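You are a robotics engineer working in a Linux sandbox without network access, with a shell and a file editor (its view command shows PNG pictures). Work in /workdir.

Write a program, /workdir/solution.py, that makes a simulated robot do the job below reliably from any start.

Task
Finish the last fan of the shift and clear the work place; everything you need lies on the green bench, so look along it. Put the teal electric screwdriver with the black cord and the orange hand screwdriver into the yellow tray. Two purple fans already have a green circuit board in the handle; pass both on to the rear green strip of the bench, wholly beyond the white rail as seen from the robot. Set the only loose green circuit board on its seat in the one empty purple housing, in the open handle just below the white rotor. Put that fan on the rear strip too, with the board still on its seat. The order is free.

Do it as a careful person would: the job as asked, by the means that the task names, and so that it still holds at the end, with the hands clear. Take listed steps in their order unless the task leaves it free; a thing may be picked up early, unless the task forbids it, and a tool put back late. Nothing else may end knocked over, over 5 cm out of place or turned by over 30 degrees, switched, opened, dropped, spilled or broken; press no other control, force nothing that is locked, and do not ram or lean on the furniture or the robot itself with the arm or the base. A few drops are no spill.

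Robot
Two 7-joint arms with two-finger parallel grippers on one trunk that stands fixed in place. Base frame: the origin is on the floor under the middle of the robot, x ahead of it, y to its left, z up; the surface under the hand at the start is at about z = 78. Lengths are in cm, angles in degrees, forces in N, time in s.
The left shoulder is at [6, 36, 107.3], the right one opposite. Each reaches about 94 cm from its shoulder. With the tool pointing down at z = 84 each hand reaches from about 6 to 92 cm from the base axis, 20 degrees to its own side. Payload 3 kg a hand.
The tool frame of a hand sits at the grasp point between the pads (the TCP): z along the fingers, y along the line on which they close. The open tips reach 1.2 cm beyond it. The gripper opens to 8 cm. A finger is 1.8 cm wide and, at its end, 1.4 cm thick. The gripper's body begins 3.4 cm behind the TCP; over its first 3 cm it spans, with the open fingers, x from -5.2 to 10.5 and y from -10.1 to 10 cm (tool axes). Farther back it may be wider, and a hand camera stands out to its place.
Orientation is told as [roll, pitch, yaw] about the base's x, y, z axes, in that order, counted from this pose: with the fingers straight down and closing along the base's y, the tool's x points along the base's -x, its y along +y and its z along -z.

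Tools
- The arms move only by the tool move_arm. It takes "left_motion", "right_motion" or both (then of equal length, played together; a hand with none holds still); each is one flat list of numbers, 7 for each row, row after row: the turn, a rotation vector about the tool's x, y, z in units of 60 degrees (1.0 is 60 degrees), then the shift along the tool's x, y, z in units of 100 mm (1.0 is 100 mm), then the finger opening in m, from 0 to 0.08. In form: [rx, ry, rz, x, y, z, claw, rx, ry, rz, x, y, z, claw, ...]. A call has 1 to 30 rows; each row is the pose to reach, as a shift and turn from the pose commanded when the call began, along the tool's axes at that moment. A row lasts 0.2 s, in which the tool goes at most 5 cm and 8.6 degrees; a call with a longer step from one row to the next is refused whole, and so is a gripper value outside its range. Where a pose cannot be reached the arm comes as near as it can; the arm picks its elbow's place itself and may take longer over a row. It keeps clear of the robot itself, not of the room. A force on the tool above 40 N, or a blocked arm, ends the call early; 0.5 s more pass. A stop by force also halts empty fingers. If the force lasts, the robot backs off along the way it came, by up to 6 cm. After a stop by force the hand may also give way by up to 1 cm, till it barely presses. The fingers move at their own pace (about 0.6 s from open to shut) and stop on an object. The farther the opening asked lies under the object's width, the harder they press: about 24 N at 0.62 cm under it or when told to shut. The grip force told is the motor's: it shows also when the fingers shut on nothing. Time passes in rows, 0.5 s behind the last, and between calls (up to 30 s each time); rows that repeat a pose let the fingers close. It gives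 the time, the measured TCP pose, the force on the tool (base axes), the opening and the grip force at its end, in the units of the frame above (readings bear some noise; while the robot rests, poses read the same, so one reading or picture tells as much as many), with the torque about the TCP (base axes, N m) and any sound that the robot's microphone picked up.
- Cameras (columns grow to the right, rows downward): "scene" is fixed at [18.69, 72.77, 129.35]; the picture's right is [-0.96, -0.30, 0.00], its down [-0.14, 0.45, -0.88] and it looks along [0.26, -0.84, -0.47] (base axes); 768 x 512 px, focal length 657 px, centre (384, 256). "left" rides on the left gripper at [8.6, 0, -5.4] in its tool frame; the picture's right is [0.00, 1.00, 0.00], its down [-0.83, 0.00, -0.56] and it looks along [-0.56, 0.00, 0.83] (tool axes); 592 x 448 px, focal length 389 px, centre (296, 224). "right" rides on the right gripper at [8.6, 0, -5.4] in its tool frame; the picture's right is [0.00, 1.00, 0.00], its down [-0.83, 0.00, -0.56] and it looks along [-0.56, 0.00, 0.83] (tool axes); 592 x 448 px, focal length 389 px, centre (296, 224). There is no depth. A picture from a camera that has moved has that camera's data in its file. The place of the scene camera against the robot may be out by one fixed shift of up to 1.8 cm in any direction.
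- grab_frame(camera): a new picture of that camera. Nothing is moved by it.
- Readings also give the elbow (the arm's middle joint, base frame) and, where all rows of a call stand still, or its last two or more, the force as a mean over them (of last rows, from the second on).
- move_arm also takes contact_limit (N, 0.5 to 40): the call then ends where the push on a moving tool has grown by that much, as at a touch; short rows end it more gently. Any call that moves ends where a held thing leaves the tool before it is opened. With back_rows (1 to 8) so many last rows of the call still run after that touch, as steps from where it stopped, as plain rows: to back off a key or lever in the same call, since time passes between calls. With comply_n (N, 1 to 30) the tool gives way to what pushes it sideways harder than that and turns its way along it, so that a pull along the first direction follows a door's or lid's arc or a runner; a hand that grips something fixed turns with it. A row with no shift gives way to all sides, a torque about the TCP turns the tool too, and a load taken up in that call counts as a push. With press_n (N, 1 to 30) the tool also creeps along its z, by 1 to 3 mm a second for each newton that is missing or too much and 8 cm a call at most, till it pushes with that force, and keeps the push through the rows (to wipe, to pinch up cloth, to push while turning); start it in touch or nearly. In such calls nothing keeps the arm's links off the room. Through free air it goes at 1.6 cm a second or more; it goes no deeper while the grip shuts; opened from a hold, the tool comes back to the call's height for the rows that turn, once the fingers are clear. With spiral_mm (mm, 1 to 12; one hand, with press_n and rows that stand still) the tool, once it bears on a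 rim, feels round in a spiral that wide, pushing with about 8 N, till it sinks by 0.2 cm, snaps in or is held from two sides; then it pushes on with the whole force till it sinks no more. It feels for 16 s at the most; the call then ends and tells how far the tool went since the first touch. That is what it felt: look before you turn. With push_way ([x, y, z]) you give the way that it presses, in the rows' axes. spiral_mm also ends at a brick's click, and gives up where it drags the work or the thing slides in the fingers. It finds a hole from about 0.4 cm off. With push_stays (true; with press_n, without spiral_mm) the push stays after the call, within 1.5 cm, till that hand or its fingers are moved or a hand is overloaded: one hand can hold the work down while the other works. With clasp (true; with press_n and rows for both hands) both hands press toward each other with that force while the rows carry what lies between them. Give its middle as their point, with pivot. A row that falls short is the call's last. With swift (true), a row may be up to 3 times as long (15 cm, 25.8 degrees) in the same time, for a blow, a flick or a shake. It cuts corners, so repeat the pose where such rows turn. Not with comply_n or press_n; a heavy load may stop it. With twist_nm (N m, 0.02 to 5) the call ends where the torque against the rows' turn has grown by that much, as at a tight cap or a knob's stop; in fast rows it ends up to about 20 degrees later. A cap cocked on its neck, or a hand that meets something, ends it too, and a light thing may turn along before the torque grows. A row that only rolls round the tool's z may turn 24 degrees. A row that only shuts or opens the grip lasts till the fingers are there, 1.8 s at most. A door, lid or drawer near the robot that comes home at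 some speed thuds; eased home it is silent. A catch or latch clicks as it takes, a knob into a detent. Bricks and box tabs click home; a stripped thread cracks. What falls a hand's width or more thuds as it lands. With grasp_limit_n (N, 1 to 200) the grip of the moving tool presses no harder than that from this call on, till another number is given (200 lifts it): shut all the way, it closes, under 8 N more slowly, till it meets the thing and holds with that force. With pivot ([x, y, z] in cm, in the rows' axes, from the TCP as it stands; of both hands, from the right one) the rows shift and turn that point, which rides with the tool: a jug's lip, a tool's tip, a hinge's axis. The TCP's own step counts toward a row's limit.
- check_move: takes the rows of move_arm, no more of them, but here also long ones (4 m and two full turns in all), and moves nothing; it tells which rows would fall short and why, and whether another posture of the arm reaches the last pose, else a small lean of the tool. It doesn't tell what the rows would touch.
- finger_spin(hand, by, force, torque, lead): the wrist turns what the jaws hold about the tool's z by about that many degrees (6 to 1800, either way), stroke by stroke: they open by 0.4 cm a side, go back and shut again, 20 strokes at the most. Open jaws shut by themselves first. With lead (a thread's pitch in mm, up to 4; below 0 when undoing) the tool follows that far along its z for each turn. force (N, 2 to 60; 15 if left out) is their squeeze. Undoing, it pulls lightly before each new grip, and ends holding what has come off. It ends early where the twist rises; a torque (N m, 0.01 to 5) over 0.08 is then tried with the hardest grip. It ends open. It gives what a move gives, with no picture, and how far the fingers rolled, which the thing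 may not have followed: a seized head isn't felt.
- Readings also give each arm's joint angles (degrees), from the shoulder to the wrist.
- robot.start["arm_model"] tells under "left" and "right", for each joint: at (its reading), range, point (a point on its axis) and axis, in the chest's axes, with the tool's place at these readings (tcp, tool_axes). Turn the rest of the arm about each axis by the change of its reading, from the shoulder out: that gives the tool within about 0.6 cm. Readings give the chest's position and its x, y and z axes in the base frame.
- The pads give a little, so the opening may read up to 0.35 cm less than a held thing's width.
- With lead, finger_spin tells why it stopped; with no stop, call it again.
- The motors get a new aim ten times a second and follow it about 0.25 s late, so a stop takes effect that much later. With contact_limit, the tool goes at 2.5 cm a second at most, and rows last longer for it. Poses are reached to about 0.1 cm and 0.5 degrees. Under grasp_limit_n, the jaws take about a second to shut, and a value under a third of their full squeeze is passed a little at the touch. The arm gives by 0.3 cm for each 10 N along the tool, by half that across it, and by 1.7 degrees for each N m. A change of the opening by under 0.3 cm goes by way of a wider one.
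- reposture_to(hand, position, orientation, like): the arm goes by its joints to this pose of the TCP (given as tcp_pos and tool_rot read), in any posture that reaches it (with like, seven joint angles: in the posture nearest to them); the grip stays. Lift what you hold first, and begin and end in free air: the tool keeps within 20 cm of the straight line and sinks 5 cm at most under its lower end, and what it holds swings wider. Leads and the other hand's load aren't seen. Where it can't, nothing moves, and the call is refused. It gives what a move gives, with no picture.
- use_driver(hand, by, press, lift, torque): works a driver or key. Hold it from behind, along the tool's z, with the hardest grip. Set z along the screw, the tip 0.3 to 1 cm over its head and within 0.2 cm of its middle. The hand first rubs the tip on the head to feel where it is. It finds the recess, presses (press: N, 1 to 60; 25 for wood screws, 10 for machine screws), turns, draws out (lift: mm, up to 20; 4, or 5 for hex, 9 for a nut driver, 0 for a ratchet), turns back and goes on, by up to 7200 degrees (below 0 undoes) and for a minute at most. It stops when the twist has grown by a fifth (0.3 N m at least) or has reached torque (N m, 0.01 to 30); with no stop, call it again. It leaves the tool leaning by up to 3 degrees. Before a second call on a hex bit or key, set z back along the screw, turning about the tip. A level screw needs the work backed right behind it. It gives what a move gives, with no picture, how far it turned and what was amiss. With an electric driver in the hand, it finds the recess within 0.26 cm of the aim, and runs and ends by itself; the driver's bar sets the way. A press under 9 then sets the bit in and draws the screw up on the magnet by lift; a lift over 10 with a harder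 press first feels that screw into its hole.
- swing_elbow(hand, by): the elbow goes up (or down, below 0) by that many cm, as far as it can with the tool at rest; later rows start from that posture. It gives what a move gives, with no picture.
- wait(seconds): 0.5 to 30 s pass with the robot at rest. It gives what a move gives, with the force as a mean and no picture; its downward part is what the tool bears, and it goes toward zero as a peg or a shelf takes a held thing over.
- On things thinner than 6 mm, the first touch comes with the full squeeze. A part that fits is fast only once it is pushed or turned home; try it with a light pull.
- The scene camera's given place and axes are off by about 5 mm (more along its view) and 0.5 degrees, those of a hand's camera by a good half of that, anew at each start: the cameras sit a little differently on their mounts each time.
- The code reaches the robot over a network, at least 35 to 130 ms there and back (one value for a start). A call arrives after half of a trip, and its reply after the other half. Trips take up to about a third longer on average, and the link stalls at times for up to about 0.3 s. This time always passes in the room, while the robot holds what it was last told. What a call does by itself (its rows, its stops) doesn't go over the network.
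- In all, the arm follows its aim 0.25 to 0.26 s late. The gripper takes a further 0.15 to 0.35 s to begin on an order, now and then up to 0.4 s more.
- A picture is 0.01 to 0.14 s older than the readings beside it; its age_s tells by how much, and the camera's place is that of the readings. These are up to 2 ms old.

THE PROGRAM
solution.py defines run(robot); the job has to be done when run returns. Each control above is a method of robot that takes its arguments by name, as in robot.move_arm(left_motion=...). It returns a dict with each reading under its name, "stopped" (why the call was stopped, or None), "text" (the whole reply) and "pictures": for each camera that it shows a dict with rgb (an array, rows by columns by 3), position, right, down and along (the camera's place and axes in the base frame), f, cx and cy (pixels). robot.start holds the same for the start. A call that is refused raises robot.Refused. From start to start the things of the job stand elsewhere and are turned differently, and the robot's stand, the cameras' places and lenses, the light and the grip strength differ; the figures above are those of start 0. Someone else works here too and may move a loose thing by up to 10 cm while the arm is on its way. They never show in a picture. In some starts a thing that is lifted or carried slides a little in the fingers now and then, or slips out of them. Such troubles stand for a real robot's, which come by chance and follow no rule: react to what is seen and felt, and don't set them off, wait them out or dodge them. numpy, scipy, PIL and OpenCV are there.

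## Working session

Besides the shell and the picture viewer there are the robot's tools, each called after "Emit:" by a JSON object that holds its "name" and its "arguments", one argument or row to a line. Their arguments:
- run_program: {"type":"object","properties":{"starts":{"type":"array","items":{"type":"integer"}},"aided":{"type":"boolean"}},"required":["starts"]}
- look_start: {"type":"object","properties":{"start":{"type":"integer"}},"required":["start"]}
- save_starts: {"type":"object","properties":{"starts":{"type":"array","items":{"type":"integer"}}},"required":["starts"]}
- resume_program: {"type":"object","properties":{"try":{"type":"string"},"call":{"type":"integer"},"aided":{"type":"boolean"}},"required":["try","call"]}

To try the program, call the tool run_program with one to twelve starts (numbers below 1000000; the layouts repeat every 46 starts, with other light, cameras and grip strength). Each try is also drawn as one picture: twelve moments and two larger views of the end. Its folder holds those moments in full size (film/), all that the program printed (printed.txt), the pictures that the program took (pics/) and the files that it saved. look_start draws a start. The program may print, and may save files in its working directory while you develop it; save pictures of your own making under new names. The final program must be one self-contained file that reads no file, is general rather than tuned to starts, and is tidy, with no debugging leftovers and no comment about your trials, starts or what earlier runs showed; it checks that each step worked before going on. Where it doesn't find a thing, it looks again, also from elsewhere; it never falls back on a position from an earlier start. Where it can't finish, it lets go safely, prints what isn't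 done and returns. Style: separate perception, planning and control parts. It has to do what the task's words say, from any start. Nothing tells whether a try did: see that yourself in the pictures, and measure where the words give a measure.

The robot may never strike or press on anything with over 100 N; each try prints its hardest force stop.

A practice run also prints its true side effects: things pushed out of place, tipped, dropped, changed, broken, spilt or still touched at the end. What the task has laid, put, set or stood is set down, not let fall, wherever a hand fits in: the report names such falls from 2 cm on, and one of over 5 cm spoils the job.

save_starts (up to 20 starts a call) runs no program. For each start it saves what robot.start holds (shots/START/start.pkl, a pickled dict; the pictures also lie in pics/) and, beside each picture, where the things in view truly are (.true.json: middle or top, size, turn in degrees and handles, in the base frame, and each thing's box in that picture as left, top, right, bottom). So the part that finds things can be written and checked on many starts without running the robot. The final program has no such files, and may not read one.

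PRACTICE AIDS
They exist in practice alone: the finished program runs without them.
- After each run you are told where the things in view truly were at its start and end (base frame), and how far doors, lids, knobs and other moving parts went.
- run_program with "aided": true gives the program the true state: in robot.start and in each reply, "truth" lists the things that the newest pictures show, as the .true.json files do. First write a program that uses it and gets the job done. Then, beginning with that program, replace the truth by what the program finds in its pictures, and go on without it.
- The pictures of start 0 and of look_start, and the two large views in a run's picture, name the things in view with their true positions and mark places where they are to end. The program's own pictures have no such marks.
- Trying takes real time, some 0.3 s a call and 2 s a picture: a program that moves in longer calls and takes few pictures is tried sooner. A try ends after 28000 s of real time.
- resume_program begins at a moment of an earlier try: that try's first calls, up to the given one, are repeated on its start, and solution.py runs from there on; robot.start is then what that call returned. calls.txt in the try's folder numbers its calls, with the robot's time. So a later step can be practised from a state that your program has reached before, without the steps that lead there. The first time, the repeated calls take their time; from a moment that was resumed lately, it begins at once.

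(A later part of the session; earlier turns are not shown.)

Emit:
{"name": "run_program", "arguments": {
  "starts": [67,74,75,76,77,113,118,187,191,196]
}}

```text
start 67: the program ran to its end; ended at 916 s after 400 calls; force stops 0; side effects: none; picture: runs/044_start67/film.png
truly, at the start (base frame, cm): electric screwdriver middle [34.7, -16.0, 79.9], turned 7.0 degrees; yellow tray middle [56.2, -33.4, 80.0], turned -161.0 degrees; hand screwdriver middle [47.4, 33.0, 79.5], turned -32.0 degrees; right finished fan housing middle [68.0, 28.7, 81.3], turned -93.0 degrees; rear bench strip top [89.0, 11.0, 78.0], turned -90.0 degrees; left finished fan housing middle [68.0, 38.0, 81.3], turned -96.0 degrees; circuit board middle [57.1, 19.0, 78.4], turned 159.0 degrees; current fan board seat top [43.4, 14.2, 80.8], turned 161.0 degrees; current fan housing middle [43.5, 13.5, 80.5], turned 161.0 degrees; wide display plug middle [44.3, 18.1, 80.8], turned -114.0 degrees; narrow motor plug middle [46.0, 17.5, 80.8], turned -85.0 degrees; screw tray middle [48.2, -4.9, 79.5], turned -100.0 degrees; narrow motor plug middle [63.4, 38.6, 81.6], turned 4.0 degrees; wide display plug middle [63.3, 28.7, 81.6], turned 57.0 degrees; display lead middle [43.1, 15.3, 81.6]; motor lead middle [45.3, 14.4, 81.6]
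truly, at the end (base frame, cm): electric screwdriver middle [56.1, -35.8, 80.6], turned 45.0 degrees; yellow tray middle [56.2, -33.4, 80.0], turned -161.0 degrees; hand screwdriver middle [60.1, -29.3, 79.8], turned -56.0 degrees; right finished fan housing middle [86.3, 25.9, 80.5], turned -90.0 degrees; rear bench strip top [89.0, 11.0, 78.0], turned -90.0 degrees; left finished fan housing middle [86.1, 37.8, 80.5], turned -91.0 degrees; circuit board middle [80.8, 12.6, 81.6], turned 172.0 degrees; current fan board seat top [81.1, 12.5, 80.8], turned 179.0 degrees; current fan housing middle [81.4, 11.9, 80.5], turned 179.0 degrees; screwdriver plug middle [62.6, -61.0, 86.5], turned -90.0 degrees; screwdriver cord middle [51.1, -57.0, 79.3]; motor tester middle [45.5, 80.5, 81.0], turned -90.0 degrees; start lever middle [52.5, -35.5, 80.4], turned to -0.0 degrees (shut 0.0, open 8.0); direction switch middle [59.8, -35.3, 80.8], slid to -0.0 (shut 0.0, open 1.4); torque ring middle [49.5, -28.6, 79.8], turned to 45.1 degrees (shut 0.0, open 180.0)
truly, parts that move: voltage knob turns from 0 (shut) to 240 (open) degrees: 0 at the start, 0 to 0 on the way, 0 at the end; current fan rotor turns from 0 (shut) to 360 (open) degrees: 0 at the start, -6.3 to 1.1 on the way, -4.2 at the end; screwdriver bit turns from 0 (shut) to 360 (open) degrees: -0 at the start, -0 to -0 on the way, -0 at the end; right finished fan rotor turns from 0 (shut) to 360 (open) degrees: -0 at the start, -0 to 0.3 on the way, 0.3 at the end; direction switch slides from 0 (shut) to 14 (open) mm: 0 at the start, 0 to 0 on the way, -0 at the end; start lever turns from 0 (shut) to 8 (open) degrees: -0 at the start, -0 to -0 on the way, -0 at the end; torque ring turns from 0 (shut)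 to 180 (open) degrees: 45 at the start, 45 to 45.1 on the way, 45.1 at the end; left finished fan rotor turns from 0 (shut) to 360 (open) degrees: 0.3 at the start, 0.3 to 0.3 on the way, 0.3 at the end
board onto its seat: the hand bears on something
board onto its seat: the hand bears on something
board onto its seat: the hand bears on something
board onto its seat: the hand bears on something
board onto its seat: the hand bears on something
board onto its seat: the hand bears on something
hand screwdriver into the tray: the hand screwdriver is no longer where it was
board onto its seat: no hand has a way to move the fan
board onto its seat: no hand has a way to move the fan
board onto its seat: no hand has a way to move the fan
Not done: board onto its seat

start 74: the program ran to its end; ended at 558 s after 260 calls; force stops 0; side effects: none; picture: runs/044_start74/film.png
truly, at the start (base frame, cm): electric screwdriver middle [34.8, -15.9, 79.9], turned 7.0 degrees; yellow tray middle [55.8, -29.6, 80.0], turned -91.0 degrees; hand screwdriver middle [39.5, 30.3, 79.5], turned 155.0 degrees; right finished fan housing middle [68.0, 28.7, 81.3], turned -93.0 degrees; rear bench strip top [89.0, 11.0, 78.0], turned -90.0 degrees; left finished fan housing middle [68.0, 38.0, 81.3], turned -96.0 degrees; circuit board middle [59.6, 6.1, 78.4], turned -162.0 degrees; current fan board seat top [39.9, 18.7, 80.8], turned 85.0 degrees; current fan housing middle [39.2, 18.5, 80.5], turned 85.0 degrees; narrow motor plug middle [63.4, 38.6, 81.6], turned 4.0 degrees; motor lead middle [66.4, 38.7, 82.4]; display lead middle [67.0, 36.3, 82.6]; wide display plug middle [65.3, 35.7, 81.5], turned -96.0 degrees; fitted circuit board middle [67.3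, 37.8, 82.1], turned -96.0 degrees; wide display plug middle [63.3, 28.7, 81.6], turned 57.0 degrees; narrow motor plug middle [65.6, 31.5, 81.5], turned -93.0 degrees
truly, at the end (base frame, cm): electric screwdriver middle [57.6, -28.8, 80.2], turned 63.0 degrees; yellow tray middle [55.8, -29.6, 80.0], turned -91.0 degrees; hand screwdriver middle [52.9, -34.7, 79.8], turned -16.0 degrees; right finished fan housing middle [86.4, 26.1, 80.5], turned -89.0 degrees; rear bench strip top [89.0, 11.0, 78.0], turned -90.0 degrees; left finished fan housing middle [86.5, 38.0, 80.5], turned -90.0 degrees; circuit board middle [81.3, 12.8, 81.2], turned 179.0 degrees; current fan board seat top [81.3, 12.9, 80.8], turned 179.0 degrees; current fan housing middle [81.6, 12.2, 80.5], turned 179.0 degrees; voltage knob middle [45.8, 74.7, 84.9], turned to 0.0 degrees (shut 0.0, open 240.0); screwdriver plug middle [62.6, -61.0, 86.5], turned -90.0 degrees; tester switch middle [39.7, 74.7, 83.9], turned to -0.0 degrees (shut 0.0, open 24.0); screwdriver cord middle [54.8, -53.7, 79.4]; motor tester middle [45.5, 80.5, 81.0], turned -90.0 degrees; start lever middle [54.0, -29.7, 80.2], turned to -0.0 degrees (shut 0.0, open 8.0)
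truly, parts that move: current fan rotor turns from 0 (shut) to 360 (open) degrees: -0 at the start, -0 to 0.6 on the way, 0.6 at the end; voltage knob turns from 0 (shut) to 240 (open) degrees: 0 at the start, 0 to 0 on the way, 0 at the end; screwdriver bit turns from 0 (shut) to 360 (open) degrees: -0 at the start, -0 to -0 on the way, 0 at the end; right finished fan rotor turns from 0 (shut) to 360 (open) degrees: -0 at the start, -0.2 to -0 on the way, -0.2 at the end; tester switch turns from 0 (shut) to 24 (open) degrees: -0 at the start, -0 to -0 on the way, -0 at the end; direction switch slides from 0 (shut) to 14 (open) mm: 0 at the start, 0 to 0 on the way, 0 at the end; start lever turns from 0 (shut) to 8 (open) degrees: -0 at the start, -0 to -0 on the way, -0 at the end; torque ring turns from 0 (shut) to 180 (open) degrees: 45 at the start, 45 to 45 on the way, 45 at the end
All done.

start 75: the program ran to its end; ended at 794 s after 441 calls; force stops 0; side effects: none; picture: runs/044_start75/film.png
truly, at the start (base frame, cm): electric screwdriver middle [34.7, -21.0, 79.9], turned 7.0 degrees; yellow tray middle [55.8, -34.7, 80.0], turned -91.0 degrees; hand screwdriver middle [53.7, 38.1, 79.5], turned 99.0 degrees; right finished fan housing middle [68.0, 23.7, 81.3], turned -93.0 degrees; rear bench strip top [89.0, 6.0, 78.0], turned -90.0 degrees; left finished fan housing middle [68.0, 33.0, 81.3], turned -96.0 degrees; circuit board middle [53.4, 14.6, 78.4], turned -163.0 degrees; current fan board seat top [39.7, 7.0, 80.8], turned 99.0 degrees; current fan housing middle [39.1, 6.6, 80.5], turned 99.0 degrees; wide display plug middle [63.3, 23.7, 81.6], turned 57.0 degrees; display lead middle [40.5, 7.8,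 81.6]; wide display plug middle [43.5, 8.1, 80.8], turned -176.0 degrees; display lead middle [66.3, 23.0, 82.4]; narrow motor plug middle [63.4, 33.6, 81.6], turned 4.0 degrees; narrow motor plug middle [65.6, 26.5, 81.5], turned -93.0 degrees; motor lead middle [67.2, 25.5, 82.6]
truly, at the end (base frame, cm): electric screwdriver middle [57.5, -33.8, 80.2], turned 64.0 degrees; yellow tray middle [55.8, -34.7, 80.0], turned -91.0 degrees; hand screwdriver middle [52.9, -39.8, 79.8], turned -16.0 degrees; right finished fan housing middle [86.2, 22.1, 80.5], turned -90.0 degrees; left finished fan housing middle [86.1, 34.0, 80.5], turned -90.0 degrees; circuit board middle [81.1, 6.8, 81.2], turned -180.0 degrees; current fan board seat top [81.0, 6.9, 80.8], turned 180.0 degrees; current fan housing middle [81.4, 6.2, 80.5], turned 180.0 degrees; screwdriver plug middle [62.6, -66.0, 86.5], turned -90.0 degrees; screwdriver cord middle [54.9, -58.6, 79.4]; start lever middle [53.9, -34.8, 80.1], turned to -0.0 degrees (shut 0.0, open 8.0); torque ring middle [48.9, -29.1, 80.1], turned to 45.0 degrees (shut 0.0, open 180.0); screwdriver bit middle [46.2, -27.8, 80.1], turned to -0.0 degrees (shut 0.0, open 360.0)
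truly, parts that move: voltage knob turns from 0 (shut) to 240 (open) degrees: 0 at the start, 0 to 0 on the way, 0 at the end; tester switch turns from 0 (shut) to 24 (open) degrees: -0 at the start, -0 to -0 on the way, -0 at the end; current fan rotor turns from 0 (shut) to 360 (open) degrees: -0 at the start, -0.7 to 4.7 on the way, 4.7 at the end; screwdriver bit turns from 0 (shut) to 360 (open) degrees: -0 at the start, -0 to -0 on the way, -0 at the end; right finished fan rotor turns from 0 (shut) to 360 (open) degrees: -0 at the start, -0 to -0 on the way, -0 at the end; direction switch slides from 0 (shut) to 14 (open) mm: 0 at the start, 0 to 0 on the way, 0 at the end; torque ring turns from 0 (shut) to 180 (open) degrees: 45 at the start, 45 to 45 on the way, 45 at the end; start lever turns from 0 (shut) to 8 (open) degrees: -0 at the start, -0 to -0 on the way, -0 at the end
board onto its seat: the held board or the fan under it is not where it should be
All done.

start 76: the program ran to its end; ended at 1407 s after 736 calls; force stops 0; side effects: none; picture: runs/044_start76/film.png
truly, at the start (base frame, cm): electric screwdriver middle [34.7, -21.0, 79.9], turned 7.0 degrees; yellow tray middle [59.2, -37.5, 80.0], turned -173.0 degrees; hand screwdriver middle [45.3, 29.8, 79.5], turned -162.0 degrees; right finished fan housing middle [68.0, 23.7, 81.3], turned -93.0 degrees; rear bench strip top [89.0, 6.0, 78.0], turned -90.0 degrees; left finished fan housing middle [68.0, 33.0, 81.3], turned -96.0 degrees; circuit board middle [58.1, 11.0, 78.4], turned -88.0 degrees; current fan board seat top [46.0, 12.6, 80.8], turned -91.0 degrees; current fan housing middle [46.7, 12.9, 80.5], turned -91.0 degrees; screw tray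 middle [48.2, -9.9, 79.5], turned -100.0 degrees; narrow motor plug middle [63.4, 33.6, 81.6], turned 4.0 degrees; wide display plug middle [63.3, 23.7, 81.6], turned 57.0 degrees; display lead middle [67.0, 31.2, 82.6]; motor lead middle [67.2, 25.5, 82.6]; motor lead middle [66.5, 33.7, 82.4]; display lead middle [66.3, 23.0, 82.4]
truly, at the end (base frame, cm): electric screwdriver middle [58.5, -39.6, 80.6], turned 33.0 degrees; yellow tray middle [59.2, -37.5, 80.0], turned -173.0 degrees; hand screwdriver middle [64.5, -34.4, 79.8], turned -69.0 degrees; circuit board middle [58.0, 10.8, 78.4], turned -86.0 degrees; current fan board seat top [43.0, 12.7, 80.8], turned -91.0 degrees; current fan housing middle [43.6, 13.0, 80.5], turned -91.0 degrees; voltage knob middle [45.8, 69.7, 84.9], turned to 0.0 degrees (shut 0.0, open 240.0); tester switch middle [39.7, 69.7, 83.9], turned to -0.0 degrees (shut 0.0, open 24.0); screwdriver plug middle [62.6, -66.0, 86.5], turned -90.0 degrees; screwdriver cord middle [50.8, -62.3, 79.2]; motor tester middle [45.5, 75.5, 81.0], turned -90.0 degrees; start lever middle [55.0, -38.6, 80.4], turned to -0.0 degrees (shut 0.0, open 8.0); torque ring middle [53.6, -31.2, 79.8], turned to 44.9 degrees (shut 0.0, open 180.0); tester cord middle [59.3, 80.3, 79.0]; screwdriver bit middle [52.0, -28.7, 79.5], turned to -0.0 degrees (shut 0.0, open 360.0); tester plug middle [62.6, 89.0, 86.5], turned -90.0 degrees
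truly, parts that move: voltage knob turns from 0 (shut) to 240 (open) degrees: 0 at the start, 0 to 0 on the way, 0 at the end; tester switch turns from 0 (shut) to 24 (open) degrees: -0 at the start, -0 to -0 on the way, -0 at the end; current fan rotor turns from 0 (shut) to 360 (open) degrees: 0 at the start, -7.5 to 22.1 on the way, 14.5 at the end; right finished fan rotor turns from 0 (shut) to 360 (open) degrees: -0 at the start, -0 to 0.3 on the way, 0.3 at the end; direction switch slides from 0 (shut) to 14 (open) mm: 0 at the start, 0 to 0 on the way, 0 at the end; torque ring turns from 0 (shut) to 180 (open) degrees: 45 at the start, 44.9 to 45 on the way, 44.9 at the end; screwdriver bit turns from 0 (shut) to 360 (open) degrees: -0 at the start, -0 to -0 on the way, -0 at the end; start lever turns from 0 (shut) to 8 (open) degrees: -0 at the start, -0 to -0 on the way, -0 at the end
board onto its seat: the held thing left the fingers
board onto its seat: the hand bears on something
board onto its seat: the hand bears on something
board onto its seat: the hand bears on something
board onto its seat: the hand bears on something
board onto its seat: the hand bears on something
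last fan onto the rear strip: its board is not seated
hand screwdriver into the tray: the held thing left the fingers
board onto its seat: the hand bears on something
board onto its seat: the hand bears on something
board onto its seat: the hand bears on something
board onto its seat: the hand bears on something
board onto its seat: the hand bears on something
board onto its seat: the hand bears on something
board onto its seat: the hand bears on something
last fan onto the rear strip: its board is not seated
board onto its seat: the hand bears on something
board onto its seat: the hand bears on something
board onto its seat: the hand bears on something
board onto its seat: the hand bears on something
board onto its seat: the hand bears on something
board onto its seat: the hand bears on something
board onto its seat: the hand bears on something
last fan onto the rear strip: its board is not seated
board onto its seat: the hand bears on something
board onto its seat: the hand bears on something
board onto its seat: the hand bears on something
board onto its seat: the hand bears on something
board onto its seat: the hand bears on something
board onto its seat: the hand bears on something
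board onto its seat: the hand bears on something
last fan onto the rear strip: its board is not seated
Not done: board onto its seat; last fan onto the rear strip

start 77: the program ran to its end; ended at 757 s after 371 calls; force stops 0; side effects: none; picture: runs/044_start77/film.png
truly, at the start (base frame, cm): electric screwdriver middle [29.7, -16.0, 79.9], turned 7.0 degrees; yellow tray middle [50.8, -29.7, 80.0], turned -91.0 degrees; hand screwdriver middle [31.1, 30.9, 79.5], turned 132.0 degrees; right finished fan housing middle [63.0, 28.7, 81.3], turned -93.0 degrees; rear bench strip top [84.0, 11.0, 78.0], turned -90.0 degrees; left finished fan housing middle [63.0, 38.0, 81.3], turned -96.0 degrees; circuit board middle [55.8, 19.1, 78.4], turned -50.0 degrees; current fan board seat top [35.2, 11.3, 80.8], turned 75.0 degrees; current fan housing middle [34.5, 11.2, 80.5], turned 75.0 degrees; screw tray middle [43.2, -4.9, 79.5], turned -100.0 degrees; wide display plug middle [58.3, 28.7, 81.6], turned 57.0 degrees; motor lead middle [62.2, 30.5, 82.6]; display lead middle [61.3, 28.0, 82.4]; display lead middle [62.0, 36.2, 82.6]; narrow motor plug middle [58.4, 38.6, 81.6], turned 4.0 degrees; narrow motor plug middle [60.6, 31.5, 81.5], turned -93.0 degrees
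truly, at the end (base frame, cm): electric screwdriver middle [52.4, -28.7, 80.1], turned 63.0 degrees; yellow tray middle [50.8, -29.7, 80.0], turned -91.0 degrees; hand screwdriver middle [47.7, -34.8, 79.8], turned -16.0 degrees; right finished fan housing middle [81.1, 25.9, 80.5], turned -90.0 degrees; left finished fan housing middle [80.9, 38.2, 80.5], turned -89.0 degrees; circuit board middle [79.5, -6.6, 81.2], turned 30.0 degrees; current fan board seat top [79.5, -6.6, 80.8], turned 30.0 degrees; current fan housing middle [78.9, -6.2, 80.5], turned 30.0 degrees; screwdriver plug middle [57.6, -61.0, 86.5], turned -90.0 degrees; screwdriver cord middle [50.0, -53.6, 79.4]; start lever middle [48.9, -29.6, 80.1], turned to -0.0 degrees (shut 0.0, open 8.0)
truly, parts that move: current fan rotor turns from 0 (shut) to 360 (open) degrees: 0 at the start, 0 to 4 on the way, 4 at the end; screwdriver bit turns from 0 (shut) to 360 (open) degrees: -0 at the start, -0 to -0 on the way, -0 at the end; right finished fan rotor turns from 0 (shut) to 360 (open) degrees: -0 at the start, -0 to 0.2 on the way, 0.2 at the end; direction switch slides from 0 (shut) to 14 (open) mm: 0 at the start, 0 to 0 on the way, 0 at the end; torque ring turns from 0 (shut) to 180 (open) degrees: 45 at the start, 45 to 45 on the way, 45 at the end; start lever turns from 0 (shut) to 8 (open) degrees: -0 at the start, -0 to -0 on the way, -0 at the end; left finished fan rotor turns from 0 (shut) to 360 (open) degrees: -0 at the start, -0.2 to -0 on the way, -0.2 at the end
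board onto its seat: the held thing left the fingers
All done.

start 113: the program ran to its end; ended at 702 s after 328 calls; force stops 0; side effects: none; picture: runs/044_start113/film.png
truly, at the start (base frame, cm): electric screwdriver middle [34.7, -16.0, 79.9], turned 7.0 degrees; yellow tray middle [56.2, -33.4, 80.0], turned -161.0 degrees; hand screwdriver middle [47.4, 33.0, 79.5], turned -32.0 degrees; right finished fan housing middle [68.0, 28.7, 81.3], turned -93.0 degrees; rear bench strip top [89.0, 11.0, 78.0], turned -90.0 degrees; left finished fan housing middle [68.0, 38.0, 81.3], turned -96.0 degrees; circuit board middle [57.1, 19.0, 78.4], turned 159.0 degrees; current fan board seat top [43.4, 14.2, 80.8], turned 161.0 degrees; current fan housing middle [43.5, 13.5, 80.5], turned 161.0 degrees; wide display plug middle [44.3, 18.1, 80.8], turned -114.0 degrees; narrow motor plug middle [46.0, 17.5, 80.8], turned -85.0 degrees; display lead middle [43.1, 15.3, 81.6]; motor lead middle [45.3, 14.4, 81.6]; wide display plug middle [63.3, 28.7, 81.6], turned 57.0 degrees; narrow motor plug middle [63.4, 38.6, 81.6], turned 4.0 degrees; display lead middle [66.3, 28.0, 82.4]
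truly, at the end (base frame, cm): electric screwdriver middle [55.9, -35.8, 80.6], turned 44.0 degrees; yellow tray middle [56.2, -33.4, 80.0], turned -161.0 degrees; hand screwdriver middle [59.9, -29.1, 79.8], turned -57.0 degrees; right finished fan housing middle [86.6, 26.1, 80.5], turned -90.0 degrees; rear bench strip top [89.0, 11.0, 78.0], turned -90.0 degrees; circuit board middle [81.6, 13.0, 81.2], turned -180.0 degrees; current fan board seat top [81.5, 13.0, 80.8], turned -180.0 degrees; current fan housing middle [81.9, 12.3, 80.5], turned -180.0 degrees; screwdriver plug middle [62.6, -61.0, 86.5], turned -90.0 degrees; screwdriver cord middle [51.0, -57.1, 79.3]; start lever middle [52.3, -35.5, 80.4], turned to -0.0 degrees (shut 0.0, open 8.0); direction switch middle [59.6, -35.4, 80.8], slid to 0.0 (shut 0.0, open 1.4); torque ring middle [49.4, -28.5, 79.8], turned to 45.1 degrees (shut 0.0, open 180.0)
truly, parts that move: current fan rotor turns from 0 (shut) to 360 (open) degrees: 0 at the start, 0 to 2.1 on the way, 2 at the end; right finished fan rotor turns from 0 (shut) to 360 (open) degrees: -0 at the start, -0 to -0 on the way, -0 at the end; direction switch slides from 0 (shut) to 14 (open) mm: 0 at the start, 0 to 0 on the way, 0 at the end; start lever turns from 0 (shut) to 8 (open) degrees: -0 at the start, -0 to -0 on the way, -0 at the end; torque ring turns from 0 (shut) to 180 (open) degrees: 45 at the start, 45 to 45.1 on the way, 45.1 at the end; screwdriver bit turns from 0 (shut) to 360 (open) degrees: -0 at the start, -0 to -0 on the way, -0 at the end; left finished fan rotor turns from 0 (shut) to 360 (open) degrees: 0.1 at the start, 0.1 to 0.1 on the way, 0.1 at the end
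All done.

start 118: the program ran to its end; ended at 720 s after 365 calls; force stops 0; side effects: none; picture: runs/044_start118/film.png
truly, at the start (base frame, cm): electric screwdriver middle [29.8, -25.9, 79.9], turned 7.0 degrees; yellow tray middle [50.8, -39.6, 80.0], turned -91.0 degrees; hand screwdriver middle [29.1, 26.8, 79.5], turned -97.0 degrees; right finished fan housing middle [63.0, 18.7, 81.3], turned -93.0 degrees; rear bench strip top [84.0, 1.0, 78.0], turned -90.0 degrees; left finished fan housing middle [63.0, 28.0, 81.3], turned -96.0 degrees; circuit board middle [53.7, -4.3, 78.4], turned -71.0 degrees; current fan board seat top [43.0, 8.7, 80.8], turned 45.0 degrees; current fan housing middle [42.3, 9.0, 80.5], turned 45.0 degrees; motor lead middle [61.4, 28.7, 82.4]; display lead middle [62.0, 26.3, 82.6]; fitted circuit board middle [62.3, 27.8, 82.1], turned -96.0 degrees; left finished fan rotor middle [67.8, 27.5, 82.8], turned to -0.0 degrees (shut 0.0, open 360.0); narrow motor plug middle [58.4, 28.6, 81.6], turned 4.0 degrees; wide display plug middle [60.3, 25.7, 81.5], turned -96.0 degrees; motor lead middle [62.2, 20.5, 82.6]
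truly, at the end (base frame, cm): electric screwdriver middle [52.7, -38.7, 80.1], turned 66.0 degrees; yellow tray middle [50.7, -40.6, 80.0], turned -88.0 degrees; hand screwdriver middle [48.2, -45.7, 79.7], turned -13.0 degrees; right finished fan housing middle [81.3, 15.9, 80.5], turned -90.0 degrees; rear bench strip top [84.0, 1.0, 78.0], turned -90.0 degrees; left finished fan housing middle [81.5, 28.0, 80.5], turned -90.0 degrees; circuit board middle [79.8, -8.3, 81.2], turned 30.0 degrees; current fan board seat top [79.9, -8.3, 80.8], turned 30.0 degrees; current fan housing middle [79.3, -7.9, 80.5], turned 30.0 degrees; screwdriver plug middle [57.6, -71.0, 86.5], turned -90.0 degrees; screwdriver cord middle [43.2, -55.5, 79.7]; motor tester middle [40.5, 70.5, 81.0], turned -90.0 degrees; start lever middle [49.2, -39.8, 80.1], turned to -0.0 degrees (shut 0.0, open 8.0); tester cord middle [54.2, 75.3, 79.0]; tester plug middle [57.6, 84.0, 86.5], turned -90.0 degrees; torque ring middle [43.9, -34.4, 80.1], turned to 45.0 degrees (shut 0.0, open 180.0)
truly, parts that move: left finished fan rotor turns from 0 (shut) to 360 (open) degrees: -0 at the start, -0 to 0.3 on the way, 0.3 at the end; voltage knob turns from 0 (shut) to 240 (open) degrees: 0 at the start, 0 to 0 on the way, 0 at the end; tester switch turns from 0 (shut) to 24 (open) degrees: -0 at the start, -0 to -0 on the way, -0 at the end; current fan rotor turns from 0 (shut) to 360 (open) degrees: 0 at the start, 0 to 2.8 on the way, 2.2 at the end; right finished fan rotor turns from 0 (shut) to 360 (open) degrees: -0 at the start, -0 to -0 on the way, -0 at the end; direction switch slides from 0 (shut) to 14 (open) mm: 0 at the start, 0 to 0 on the way, 0 at the end; screwdriver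 bit turns from 0 (shut) to 360 (open) degrees: -0 at the start, -0 to -0 on the way, -0 at the end; torque ring turns from 0 (shut) to 180 (open) degrees: 45 at the start, 45 to 45 on the way, 45 at the end
All done.

start 187: the program ran to its end; ended at 662 s after 331 calls; force stops 0; side effects: none; picture: runs/044_start187/film.png
truly, at the start (base frame, cm): electric screwdriver middle [29.7, -26.0, 79.9], turned 7.0 degrees; yellow tray middle [51.9, -40.0, 80.0], turned 171.0 degrees; hand screwdriver middle [42.9, 17.9, 79.5], turned -84.0 degrees; right finished fan housing middle [63.0, 18.7, 81.3], turned -93.0 degrees; rear bench strip top [84.0, 1.0, 78.0], turned -90.0 degrees; left finished fan housing middle [63.0, 28.0, 81.3], turned -96.0 degrees; circuit board middle [53.5, 0.7, 78.4], turned 171.0 degrees; current fan board seat top [34.1, 1.1, 80.8], turned -91.0 degrees; current fan housing middle [34.8, 1.4, 80.5], turned -91.0 degrees; motor lead middle [62.2, 20.5, 82.6]; display lead middle [61.3, 18.0, 82.4]; wide display plug middle [58.3, 18.7, 81.6], turned 57.0 degrees; display lead middle [62.0, 26.2, 82.6]; narrow motor plug middle [60.6, 21.5, 81.5], turned -93.0 degrees; fitted circuit board middle [62.3, 18.5, 82.1], turned -93.0 degrees; wide display plug middle [60.3, 25.6, 81.5], turned -96.0 degrees
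truly, at the end (base frame, cm): electric screwdriver middle [50.3, -42.4, 80.7], turned 17.0 degrees; yellow tray middle [51.9, -40.0, 80.0], turned 171.0 degrees; hand screwdriver middle [57.6, -38.4, 79.8], turned -84.0 degrees; right finished fan housing middle [81.4, 15.8, 80.5], turned -90.0 degrees; rear bench strip top [84.0, 1.0, 78.0], turned -90.0 degrees; left finished fan housing middle [81.4, 28.0, 80.5], turned -91.0 degrees; circuit board middle [80.5, -6.7, 81.2], turned -60.0 degrees; current fan board seat top [80.5, -6.7, 80.8], turned -60.0 degrees; current fan housing middle [80.9, -6.1, 80.5], turned -60.0 degrees; voltage knob middle [40.8, 64.7, 84.9], turned to 0.0 degrees (shut 0.0, open 240.0); screwdriver plug middle [57.6, -71.0, 86.5], turned -90.0 degrees; motor tester middle [40.5, 70.5, 81.0], turned -90.0 degrees; screwdriver cord middle [38.8, -63.4, 79.1]; start lever middle [47.2, -40.5, 80.4], turned to -0.0 degrees (shut 0.0, open 8.0); tester plug middle [57.6, 84.0, 86.5], turned -90.0 degrees; tester cord middle [54.3, 75.3, 79.0]
truly, parts that move: voltage knob turns from 0 (shut) to 240 (open) degrees: 0 at the start, 0 to 0 on the way, 0 at the end; tester switch turns from 0 (shut) to 24 (open) degrees: -0 at the start, -0 to -0 on the way, -0 at the end; current fan rotor turns from 0 (shut) to 360 (open) degrees: 0 at the start, -0.6 to 0.5 on the way, -0.2 at the end; left finished fan rotor turns from 0 (shut) to 360 (open) degrees: -0 at the start, -0 to 0.2 on the way, 0.2 at the end; right finished fan rotor turns from 0 (shut) to 360 (open) degrees: -0 at the start, -0.1 to -0 on the way, -0.1 at the end; start lever turns from 0 (shut) to 8 (open) degrees: -0 at the start, -0 to -0 on the way, -0 at the end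; direction switch slides from 0 (shut) to 14 (open) mm: 0 at the start, 0 to 0 on the way, 0 at the end; screwdriver bit turns from 0 (shut) to 360 (open) degrees: -0 at the start, -0 to -0 on the way, -0 at the end
All done.

start 191: the program ran to its end; ended at 673 s after 349 calls; force stops 0; side effects: none; picture: runs/044_start191/film.png
truly, at the start (base frame, cm): electric screwdriver middle [34.7, -21.0, 79.9], turned 7.0 degrees; yellow tray middle [55.8, -34.7, 80.0], turned -91.0 degrees; hand screwdriver middle [51.9, 35.0, 79.5], turned 96.0 degrees; right finished fan housing middle [68.0, 23.7, 81.3], turned -93.0 degrees; rear bench strip top [89.0, 6.0, 78.0], turned -90.0 degrees; left finished fan housing middle [68.0, 33.0, 81.3], turned -96.0 degrees; circuit board middle [61.9, -12.7, 78.4], turned 79.0 degrees; current fan board seat top [47.0, 11.4, 80.8], turned -124.0 degrees; current fan housing middle [47.8, 11.3, 80.5], turned -124.0 degrees; narrow motor plug middle [63.4, 33.6, 81.6], turned 4.0 degrees; motor lead middle [66.5, 33.7, 82.4]; display lead middle [67.0, 31.2, 82.6]; fitted circuit board middle [67.3, 32.7, 82.1], turned -96.0 degrees; wide display plug middle [65.3, 30.6, 81.5], turned -96.0 degrees; motor lead middle [67.2, 25.5, 82.6]; narrow motor plug middle [65.6, 26.5, 81.5], turned -93.0 degrees
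truly, at the end (base frame, cm): electric screwdriver middle [57.4, -33.6, 80.1], turned 64.0 degrees; yellow tray middle [55.8, -34.7, 80.0], turned -91.0 degrees; hand screwdriver middle [52.9, -39.9, 79.8], turned -15.0 degrees; right finished fan housing middle [86.3, 22.1, 80.5], turned -90.0 degrees; left finished fan housing middle [86.3, 34.0, 80.5], turned -90.0 degrees; screwdriver plug middle [62.6, -66.0, 86.5], turned -90.0 degrees; screwdriver cord middle [55.0, -58.5, 79.4]; start lever middle [53.9, -34.5, 80.1], turned to -0.0 degrees (shut 0.0, open 8.0); torque ring middle [48.8, -28.9, 80.1], turned to 45.0 degrees (shut 0.0, open 180.0); screwdriver bit middle [46.1, -27.6, 80.1], turned to -0.0 degrees (shut 0.0, open 360.0)
truly, parts that move: voltage knob turns from 0 (shut) to 240 (open) degrees: 0 at the start, 0 to 0 on the way, 0 at the end; tester switch turns from 0 (shut) to 24 (open) degrees: -0 at the start, -0 to -0 on the way, -0 at the end; current fan rotor turns from 0 (shut) to 360 (open) degrees: -0 at the start, -0 to 2.4 on the way, 2.4 at the end; right finished fan rotor turns from 0 (shut) to 360 (open) degrees: -0 at the start, -0 to -0 on the way, -0 at the end; start lever turns from 0 (shut) to 8 (open) degrees: -0 at the start, -0 to -0 on the way, -0 at the end; direction switch slides from 0 (shut) to 14 (open) mm: 0 at the start, 0 to 0 on the way, 0 at the end; torque ring turns from 0 (shut) to 180 (open) degrees: 45 at the start, 45 to 45 on the way, 45 at the end; screwdriver bit turns from 0 (shut) to 360 (open) degrees: -0 at the start, -0 to -0 on the way, -0 at the end
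All done.

start 196: the program ran to its end; ended at 642 s after 312 calls; force stops 0; side effects: none; picture: runs/044_start196/film.png
truly, at the start (base frame, cm): electric screwdriver middle [24.8, -20.9, 79.9], turned 7.0 degrees; yellow tray middle [45.5, -37.3, 80.0], turned -93.0 degrees; hand screwdriver middle [29.5, 23.0, 79.5], turned 128.0 degrees; right finished fan housing middle [58.0, 23.7, 81.3], turned -93.0 degrees; rear bench strip top [79.0, 6.0, 78.0], turned -90.0 degrees; left finished fan housing middle [58.0, 33.0, 81.3], turned -96.0 degrees; circuit board middle [51.6, -11.9, 78.4], turned -173.0 degrees; current fan board seat top [29.0, 7.3, 80.8], turned -88.0 degrees; current fan housing middle [29.7, 7.6, 80.5], turned -88.0 degrees; display lead middle [56.3, 23.0, 82.4]; motor lead middle [57.2, 25.5, 82.6]; wide display plug middle [53.3, 23.7, 81.6], turned 57.0 degrees; fitted circuit board middle [57.3, 23.5, 82.1], turned -93.0 degrees; narrow motor plug middle [55.6, 26.5, 81.5], turned -93.0 degrees; display lead middle [57.0, 31.3, 82.6]; right finished fan rotor middle [62.8, 23.5, 82.8], turned to -0.0 degrees (shut 0.0, open 360.0)
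truly, at the end (base frame, cm): electric screwdriver middle [47.0, -36.4, 80.2], turned 62.0 degrees; yellow tray middle [45.5, -37.3, 80.0], turned -93.0 degrees; hand screwdriver middle [42.1, -42.2, 79.8], turned -19.0 degrees; right finished fan housing middle [76.5, 20.1, 80.5], turned -90.0 degrees; left finished fan housing middle [76.5, 32.0, 80.5], turned -89.0 degrees; circuit board middle [75.9, 7.6, 81.2], turned -89.0 degrees; current fan board seat top [76.0, 7.6, 80.8], turned -90.0 degrees; current fan housing middle [76.6, 7.9, 80.5], turned -90.0 degrees; screwdriver plug middle [52.6, -66.0, 86.5], turned -90.0 degrees; screwdriver cord middle [41.8, -58.5, 79.4]; start lever middle [43.5, -37.2, 80.2], turned to -0.0 degrees (shut 0.0, open 8.0); direction switch middle [50.4, -34.8, 80.2], slid to 0.0 (shut 0.0, open 1.4); torque ring middle [38.6, -31.5, 80.1], turned to 45.0 degrees (shut 0.0, open 180.0); screwdriver bit middle [35.9, -30.1, 80.0], turned to -0.0 degrees (shut 0.0, open 360.0)
truly, parts that move: right finished fan rotor turns from 0 (shut) to 360 (open) degrees: -0 at the start, -0 to 0.2 on the way, 0.2 at the end; current fan rotor turns from 0 (shut) to 360 (open) degrees: 0 at the start, -0.4 to 0 on the way, -0.2 at the end; left finished fan rotor turns from 0 (shut) to 360 (open) degrees: -0 at the start, -0.1 to -0 on the way, -0.1 at the end; direction switch slides from 0 (shut) to 14 (open) mm: 0 at the start, 0 to 0 on the way, 0 at the end; torque ring turns from 0 (shut) to 180 (open) degrees: 45 at the start, 45 to 45 on the way, 45 at the end; screwdriver bit turns from 0 (shut) to 360 (open) degrees: -0 at the start, -0 to -0 on the way, -0 at the end; start lever turns from 0 (shut) to 8 (open) degrees: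 -0 at the start, -0 to -0 on the way, -0 at the end
board onto its seat: the held thing left the fingers
All done.
```

```bash
cd /workdir; grep -A200 'board onto its seat' runs/044_start76/log.txt | grep -v -E 'confirm|board_on_fan| ! ' | cut -c1-170 | sed -n 1,34p; echo; grep -A200 'board onto its seat' runs/044_start67/log.txt | grep -v -E 'confirm| ! '| cut -c1-190 | sed -n 1,75p
```

```text
 191 > pursue  board onto its seat 
 203 > bring  fan(46.79 12.89 78.00|-91.2 0.0 0.0) right g(0.00 -4.60 3.00|90.0 -0.0 0.0) -> (43.79 12.89 78.00|-91.2 -0.0 0.0)
 212    still v19 0.88 (-0.00 0.00 0.00|0.1 -0.0 0.0)
 219    carry n 3 z 83.2..83.2 mid [41.0, 13.0, 83.0] w 4.19
 227    release at (39.14 13.10 81.12|-1.5 0.1 0.0) w 4.19 F 0.5
 263    mount_from_fan [v22 v23 v24 ..4] (43.74 12.99 78.00|-91.0 0.0 0.0) => fit0.96(43.74 12.98 78.00|-91.4 0.0 0.0)
 274    fit_tilted_board [v26 v27 v28] (58.13 11.19 78.44|-88.2 12.0 0.0) => fit0.94(58.12 11.19 78.39|-88.0 12.8 -0.2)
 274 > seat_board  right False
 278    still v29 0.93 (0.01 -0.05 0.00|0.0 -0.0 -0.0)
 288    carry n 23 z 81.1..85.5 mid [53.0, 25.0, 81.0] w 0.95
 292    STOP right (57.00 14.64 81.05|91.9 5.9 -0.1) F 1 stopped in row 2 (right hand): the held thing left the tool; the commanded pose is now the measured one
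 292    TROUBLE Slipped the held thing left the fingers (57.00 14.64 81.05|91.9 5.9 -0.1) [25, 56, 28, 77, -33, 59, -30]
 292    release at (57.00 14.64 81.05|91.9 5.9 -0.1) w 0.03 F 1.0
 324    fit_tilted_board [v32 v33 v34] (58.00 10.99 78.44|-86.7 12.0 0.0) => fit0.98(58.00 10.99 78.39|-86.1 9.5 3.3)
 324 > seat_board  right False
 331    still v35 0.96 (0.02 0.01 0.00|-0.1 -0.0 0.0)
 343    TROUBLE Touched the hand bears on something (57.23 11.90 80.20|93.5 -3.8 -2.6) [17, 51, 30, 92, -33, 42, -32]
 343    release at (57.23 11.90 80.20|93.5 -3.8 -2.6) w 1.54 F 6.1
 369    fit_tilted_board [v38 v39 v40] (57.95 10.99 78.44|-86.7 12.0 0.0) => fit0.98(57.96 10.99 78.42|-86.2 9.3 3.3)
 369 > seat_board  right False
 372    still v41 0.95 (0.03 0.03 0.00|-0.1 -0.0 0.0)
 378    STOP right (57.20 11.93 80.23|93.3 -3.0 -2.9) F 10 
 378    TROUBLE Touched the hand bears on something (57.20 11.93 80.23|93.3 -3.0 -2.9) [17, 51, 30, 92, -34, 42, -31]
 378    release at (57.20 11.93 80.23|93.3 -3.0 -2.9) w 1.49 F 10.0
 405    fit_tilted_board [v44 v45 v46] (57.98 11.01 78.44|-86.7 12.0 0.0) => fit0.99(57.99 10.99 78.40|-86.2 9.3 3.2)
 405 > seat_board  right False
 408    still v47 0.94 (-0.01 -0.01 -0.00|-0.1 -0.0 0.0)
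 413    TROUBLE Touched the hand bears on something (57.23 11.95 80.17|93.5 -3.4 -2.6) [16, 52, 32, 91, -36, 43, -31]
 413    release at (57.23 11.95 80.17|93.5 -3.4 -2.6) w 1.54 F 7.7
 444    fit_tilted_board [v50 v51 v52] (57.99 10.97 78.44|-86.7 12.0 0.0) => fit0.98(58.00 10.97 78.44|-86.1 9.6 3.5)
 444 > seat_board  right False
 451    still v53 0.92 (0.02 -0.02 0.00|-0.2 -0.0 0.0)
 462    TROUBLE Touched the hand bears on something (57.24 11.90 80.23|93.3 -3.5 -2.9) [15, 52, 33, 92, -37, 43, -30]
 462    release at (57.24 11.90 80.23|93.3 -3.5 -2.9) w 1.5 F 5.6

 196 > pursue  board onto its seat 
 202    board_on_fan v17 fan(43.56 13.34 78.00|160.6 0.0 0.0) => None
 211 > bring  fan(43.56 13.34 78.00|160.6 0.0 0.0) left g(0.00 -4.60 3.00|90.0 -0.0 0.0) -> (40.56 16.34 78.00|160.6 -0.0 0.0)
 215    still v19 0.93 (0.09 0.03 0.00|-0.1 -0.0 0.0)
 224    carry n 4 z 83.2..83.2 mid [43.0, 20.0, 83.0] w 4.18
 236    release at (42.02 20.77 81.00|-109.4 0.0 0.0) w 4.18 F 1.3
 243    board_on_fan v20 fan(40.49 16.47 78.00|160.0 0.0 0.0) => None
 265    mount_from_fan [v22 v23 v24 ..4] (40.49 16.47 78.00|160.0 0.0 0.0) => fit0.94(40.48 16.43 78.00|160.1 0.0 0.0)
 278    fit_tilted_board [v26 v27 v28] (57.25 18.95 78.44|159.4 12.0 0.0) => fit0.95(57.24 18.94 78.45|159.3 12.5 0.0)
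 278 > seat_board  left False
 282    still v29 0.90 (0.02 0.01 0.00|0.1 0.0 -0.0)
 293    carry n 10 z 81.2..85.5 mid [50.0, 18.0, 85.0] w 0.91
 323    sight v30 corner (0.08 -1.98 5.45|1.2 29.9 9.1) hold (-1.19 -0.58 1.57|179.4 6.0 0.3) fan (0.04 0.02 0.03|0.1 -0.0 0.0) F 1.2
 335    sight v31 corner (0.28 -2.05 3.72|-0.2 29.9 7.6) hold (-1.20 -0.57 1.55|179.3 5.6 0.1) fan (-0.00 -0.01 0.02|0.0 -0.0 0.0) F 0.3
 359    sight v32 corner (1.39 -1.65 3.32|-1.1 15.5 8.7) hold (-1.10 -0.53 1.57|179.0 1.1 1.2) fan (0.21 -0.51 0.01|0.9 -0.0 0.0) F 0.6
 368    sight v33 corner (1.44 -1.98 3.33|-0.4 16.1 8.8) hold (-1.08 -0.51 1.51|179.4 -3.3 2.6) fan (0.15 -0.04 -0.00|-0.4 -0.0 0.0) F 0.5
 379    sight v34 corner (1.30 -2.11 3.14|-1.5 20.0 7.3) hold (-0.99 -0.54 1.56|179.5 -3.5 2.2) fan (0.10 -0.02 -0.01|1.1 -0.0 0.0) F 0.7
 379    lead_crosses v34  => True
 415    TROUBLE Touched the hand bears on something (41.15 18.32 83.06|-18.7 0.3 2.3) [16, 27, 16, 123, 163, -33, -154]
 415    release at (41.15 18.32 83.06|-18.7 0.3 2.3) w 0.91 F 5.7
 429    unwind left (44.96 17.25 102.00|341.9 34.2 0.0) [15, 25, 17, 124, 164, -33, -154]
 442    board_on_fan v35 fan(39.69 15.43 78.00|157.8 0.0 0.0) => (39.61 16.53 81.68|154.8 -6.6 -6.6)
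 456    fit_tilted_board [v35 v36 v37] (39.61 16.53 81.68|154.8 -6.6 -6.6) => fit0.80(39.59 16.52 81.57|155.4 -8.5 -8.4)
 456    seated False (0.33 -0.21 0.42|-2.4 -8.5 -8.4)
 456    lead_crosses v35  => True
 456 > seat_board  left True
 459    still v38 0.82 (0.00 0.00 0.00|-0.1 0.0 -0.0)
 466    TROUBLE Touched the hand bears on something (41.18 16.20 83.34|-23.8 14.4 8.6) [21, 10, 9, 145, -13, 41, 17]
 466    release at (41.18 16.20 83.34|-23.8 14.4 8.6) w 1.46 F 5.6
 476    board_on_fan v39 fan(39.45 14.98 78.00|156.7 0.0 0.0) => (39.46 15.93 81.62|149.9 -7.0 -1.8)
 485    fit_tilted_board [v39 v40 v41] (39.46 15.93 81.62|149.9 -7.0 -1.8) => fit0.87(39.44 15.92 81.48|149.9 -9.2 -1.6)
 485    seated False (0.20 -0.11 0.32|-6.8 -9.2 -1.6)
 485    lead_crosses v39  => True
 485 > seat_board  left True
 488    still v42 0.88 (-0.01 -0.01 0.00|-0.1 0.0 -0.0)
 498    TROUBLE Touched the hand bears on something (41.03 15.60 83.02|-29.9 15.3 1.8) [15, 11, 14, 144, -7, 40, 6]
 498    release at (41.03 15.60 83.02|-29.9 15.3 1.8) w 1.52 F 6.1
 507    board_on_fan v43 fan(39.38 14.82 78.00|155.5 0.0 0.0) => (39.43 15.76 81.59|148.8 -6.6 -1.5)
 514    fit_tilted_board [v43 v44 v45] (39.43 15.76 81.59|148.8 -6.6 -1.5) => fit0.85(39.41 15.76 81.49|148.8 -8.6 -1.7)
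 514    seated False (0.18 -0.11 0.33|-6.8 -8.6 -1.7)
 514    lead_crosses v43  => True
 514 > seat_board  left True
 517    still v46 0.82 (-0.01 0.00 0.00|-0.2 0.0 -0.0)
 522    TROUBLE Touched the hand bears on something (40.99 15.44 82.94|-31.3 14.3 1.8) [12, 11, 18, 145, -9, 39, 6]
 522    release at (40.99 15.44 82.94|-31.3 14.3 1.8) w 1.49 F 6.6
 532    board_on_fan v47 fan(39.08 14.62 78.00|155.8 0.0 0.0) => (39.22 15.51 81.58|149.1 -3.5 -2.2)
 540    fit_tilted_board [v47 v48 v49] (39.22 15.51 81.58|149.1 -3.5 -2.2) => fit0.81(39.22 15.50 81.47|149.1 -5.9 -2.4)
 540    seated False (0.09 -0.10 0.30|-6.6 -5.9 -2.4)
 540    lead_crosses v47  => True
 540 > seat_board  left True
 543    still v50 0.84 (-0.01 0.00 0.00|-0.1 0.0 -0.0)
 554    TROUBLE Touched the hand bears on something (40.73 15.26 82.86|-30.8 11.8 2.3) [8, 11, 22, 147, -11, 35, 9]
 554    release at (40.73 15.26 82.86|-30.8 11.8 2.3) w 1.44 F 6.4
 566    board_on_fan v51 fan(38.71 14.29 78.00|157.8 0.0 0.0) => (38.80 15.20 81.59|151.2 -5.5 -1.6)
 573    fit_tilted_board [v51 v52 v53] (38.80 15.20 81.59|151.2 -5.5 -1.6) => fit0.82(38.82 15.19 81.49|151.2 -6.9 -1.8)
 573    seated False (0.11 -0.11 0.32|-6.6 -6.9 -1.8)
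 573    lead_crosses v51  => True
 573 > seat_board  left True
 576    still v54 0.79 (0.01 0.00 -0.00|-0.1 0.0 -0.0)
 583    TROUBLE Touched the hand bears on something (40.26 15.02 82.96|-28.9 12.8 1.9) [5, 11, 25, 147, -10, 37, 10]
 583    release at (40.26 15.02 82.96|-28.9 12.8 1.9) w 1.48 F 5.3
 590 > pursue  last fan onto the rear strip 
 595 > bring  fan(38.42 14.07 78.00|158.5 0.0 0.0) left g(0.00 -4.60 3.00|-90.0 -0.0 0.0) -> (81.46 11.99 78.00|180.0 -0.0 0.0)
 601    still v56 0.90 (-0.03 -0.03 0.00|0.0 -0.0 0.0)
 611    carry n 23 z 83.2..83.2 mid [61.0, 17.0, 83.0] w 4.2
 663    STOP left (81.42 16.38 81.02|89.6 -0.1 -0.2) F 1 stopped in row 1 (left hand): the force on the tool changed by as much as was asked; the commanded pose now li
 663    release at (81.42 16.38 81.02|89.6 -0.1 -0.2) w 4.2 F 1.1
 669 > pursue  hand screwdriver into the tray 
 687 > bring  hand screwdriver(47.40 33.02 78.00|-32.2 0.0 0.0) left g(-4.30 0.00 1.90|0.0 -0.0 0.0) -> (47.40 30.02 78.00|-32.2 -0.0 0.0)
 693    still v60 0.00 (0.00 0.04 0.00|-0.4 -0.0 0.0)
 693    TROUBLE Trouble the hand screwdriver is no longer where it was (43.64 35.21 85.12|-32.0 0.2 -0.2) [-36, -1, 37, 160, 2, 20, -32]
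 693    release at (43.64 35.21 85.12|-32.0 0.2 -0.2) w 5.19 F 0.6
 715 > bring  hand screwdriver(46.82 28.18 78.00|-33.9 0.0 0.0) right g(-4.30 0.00 1.90|180.0 -0.0 0.0) -> (60.34 -29.24 78.30|-55.9 -0.0 0.0)
 725    still v65 0.52 (-0.03 0.01 0.00|-0.9 -0.0 0.0)
 736    carry n 38 z 82.1..84.5 mid [62.0, 5.0, 82.0] w 3.2
```

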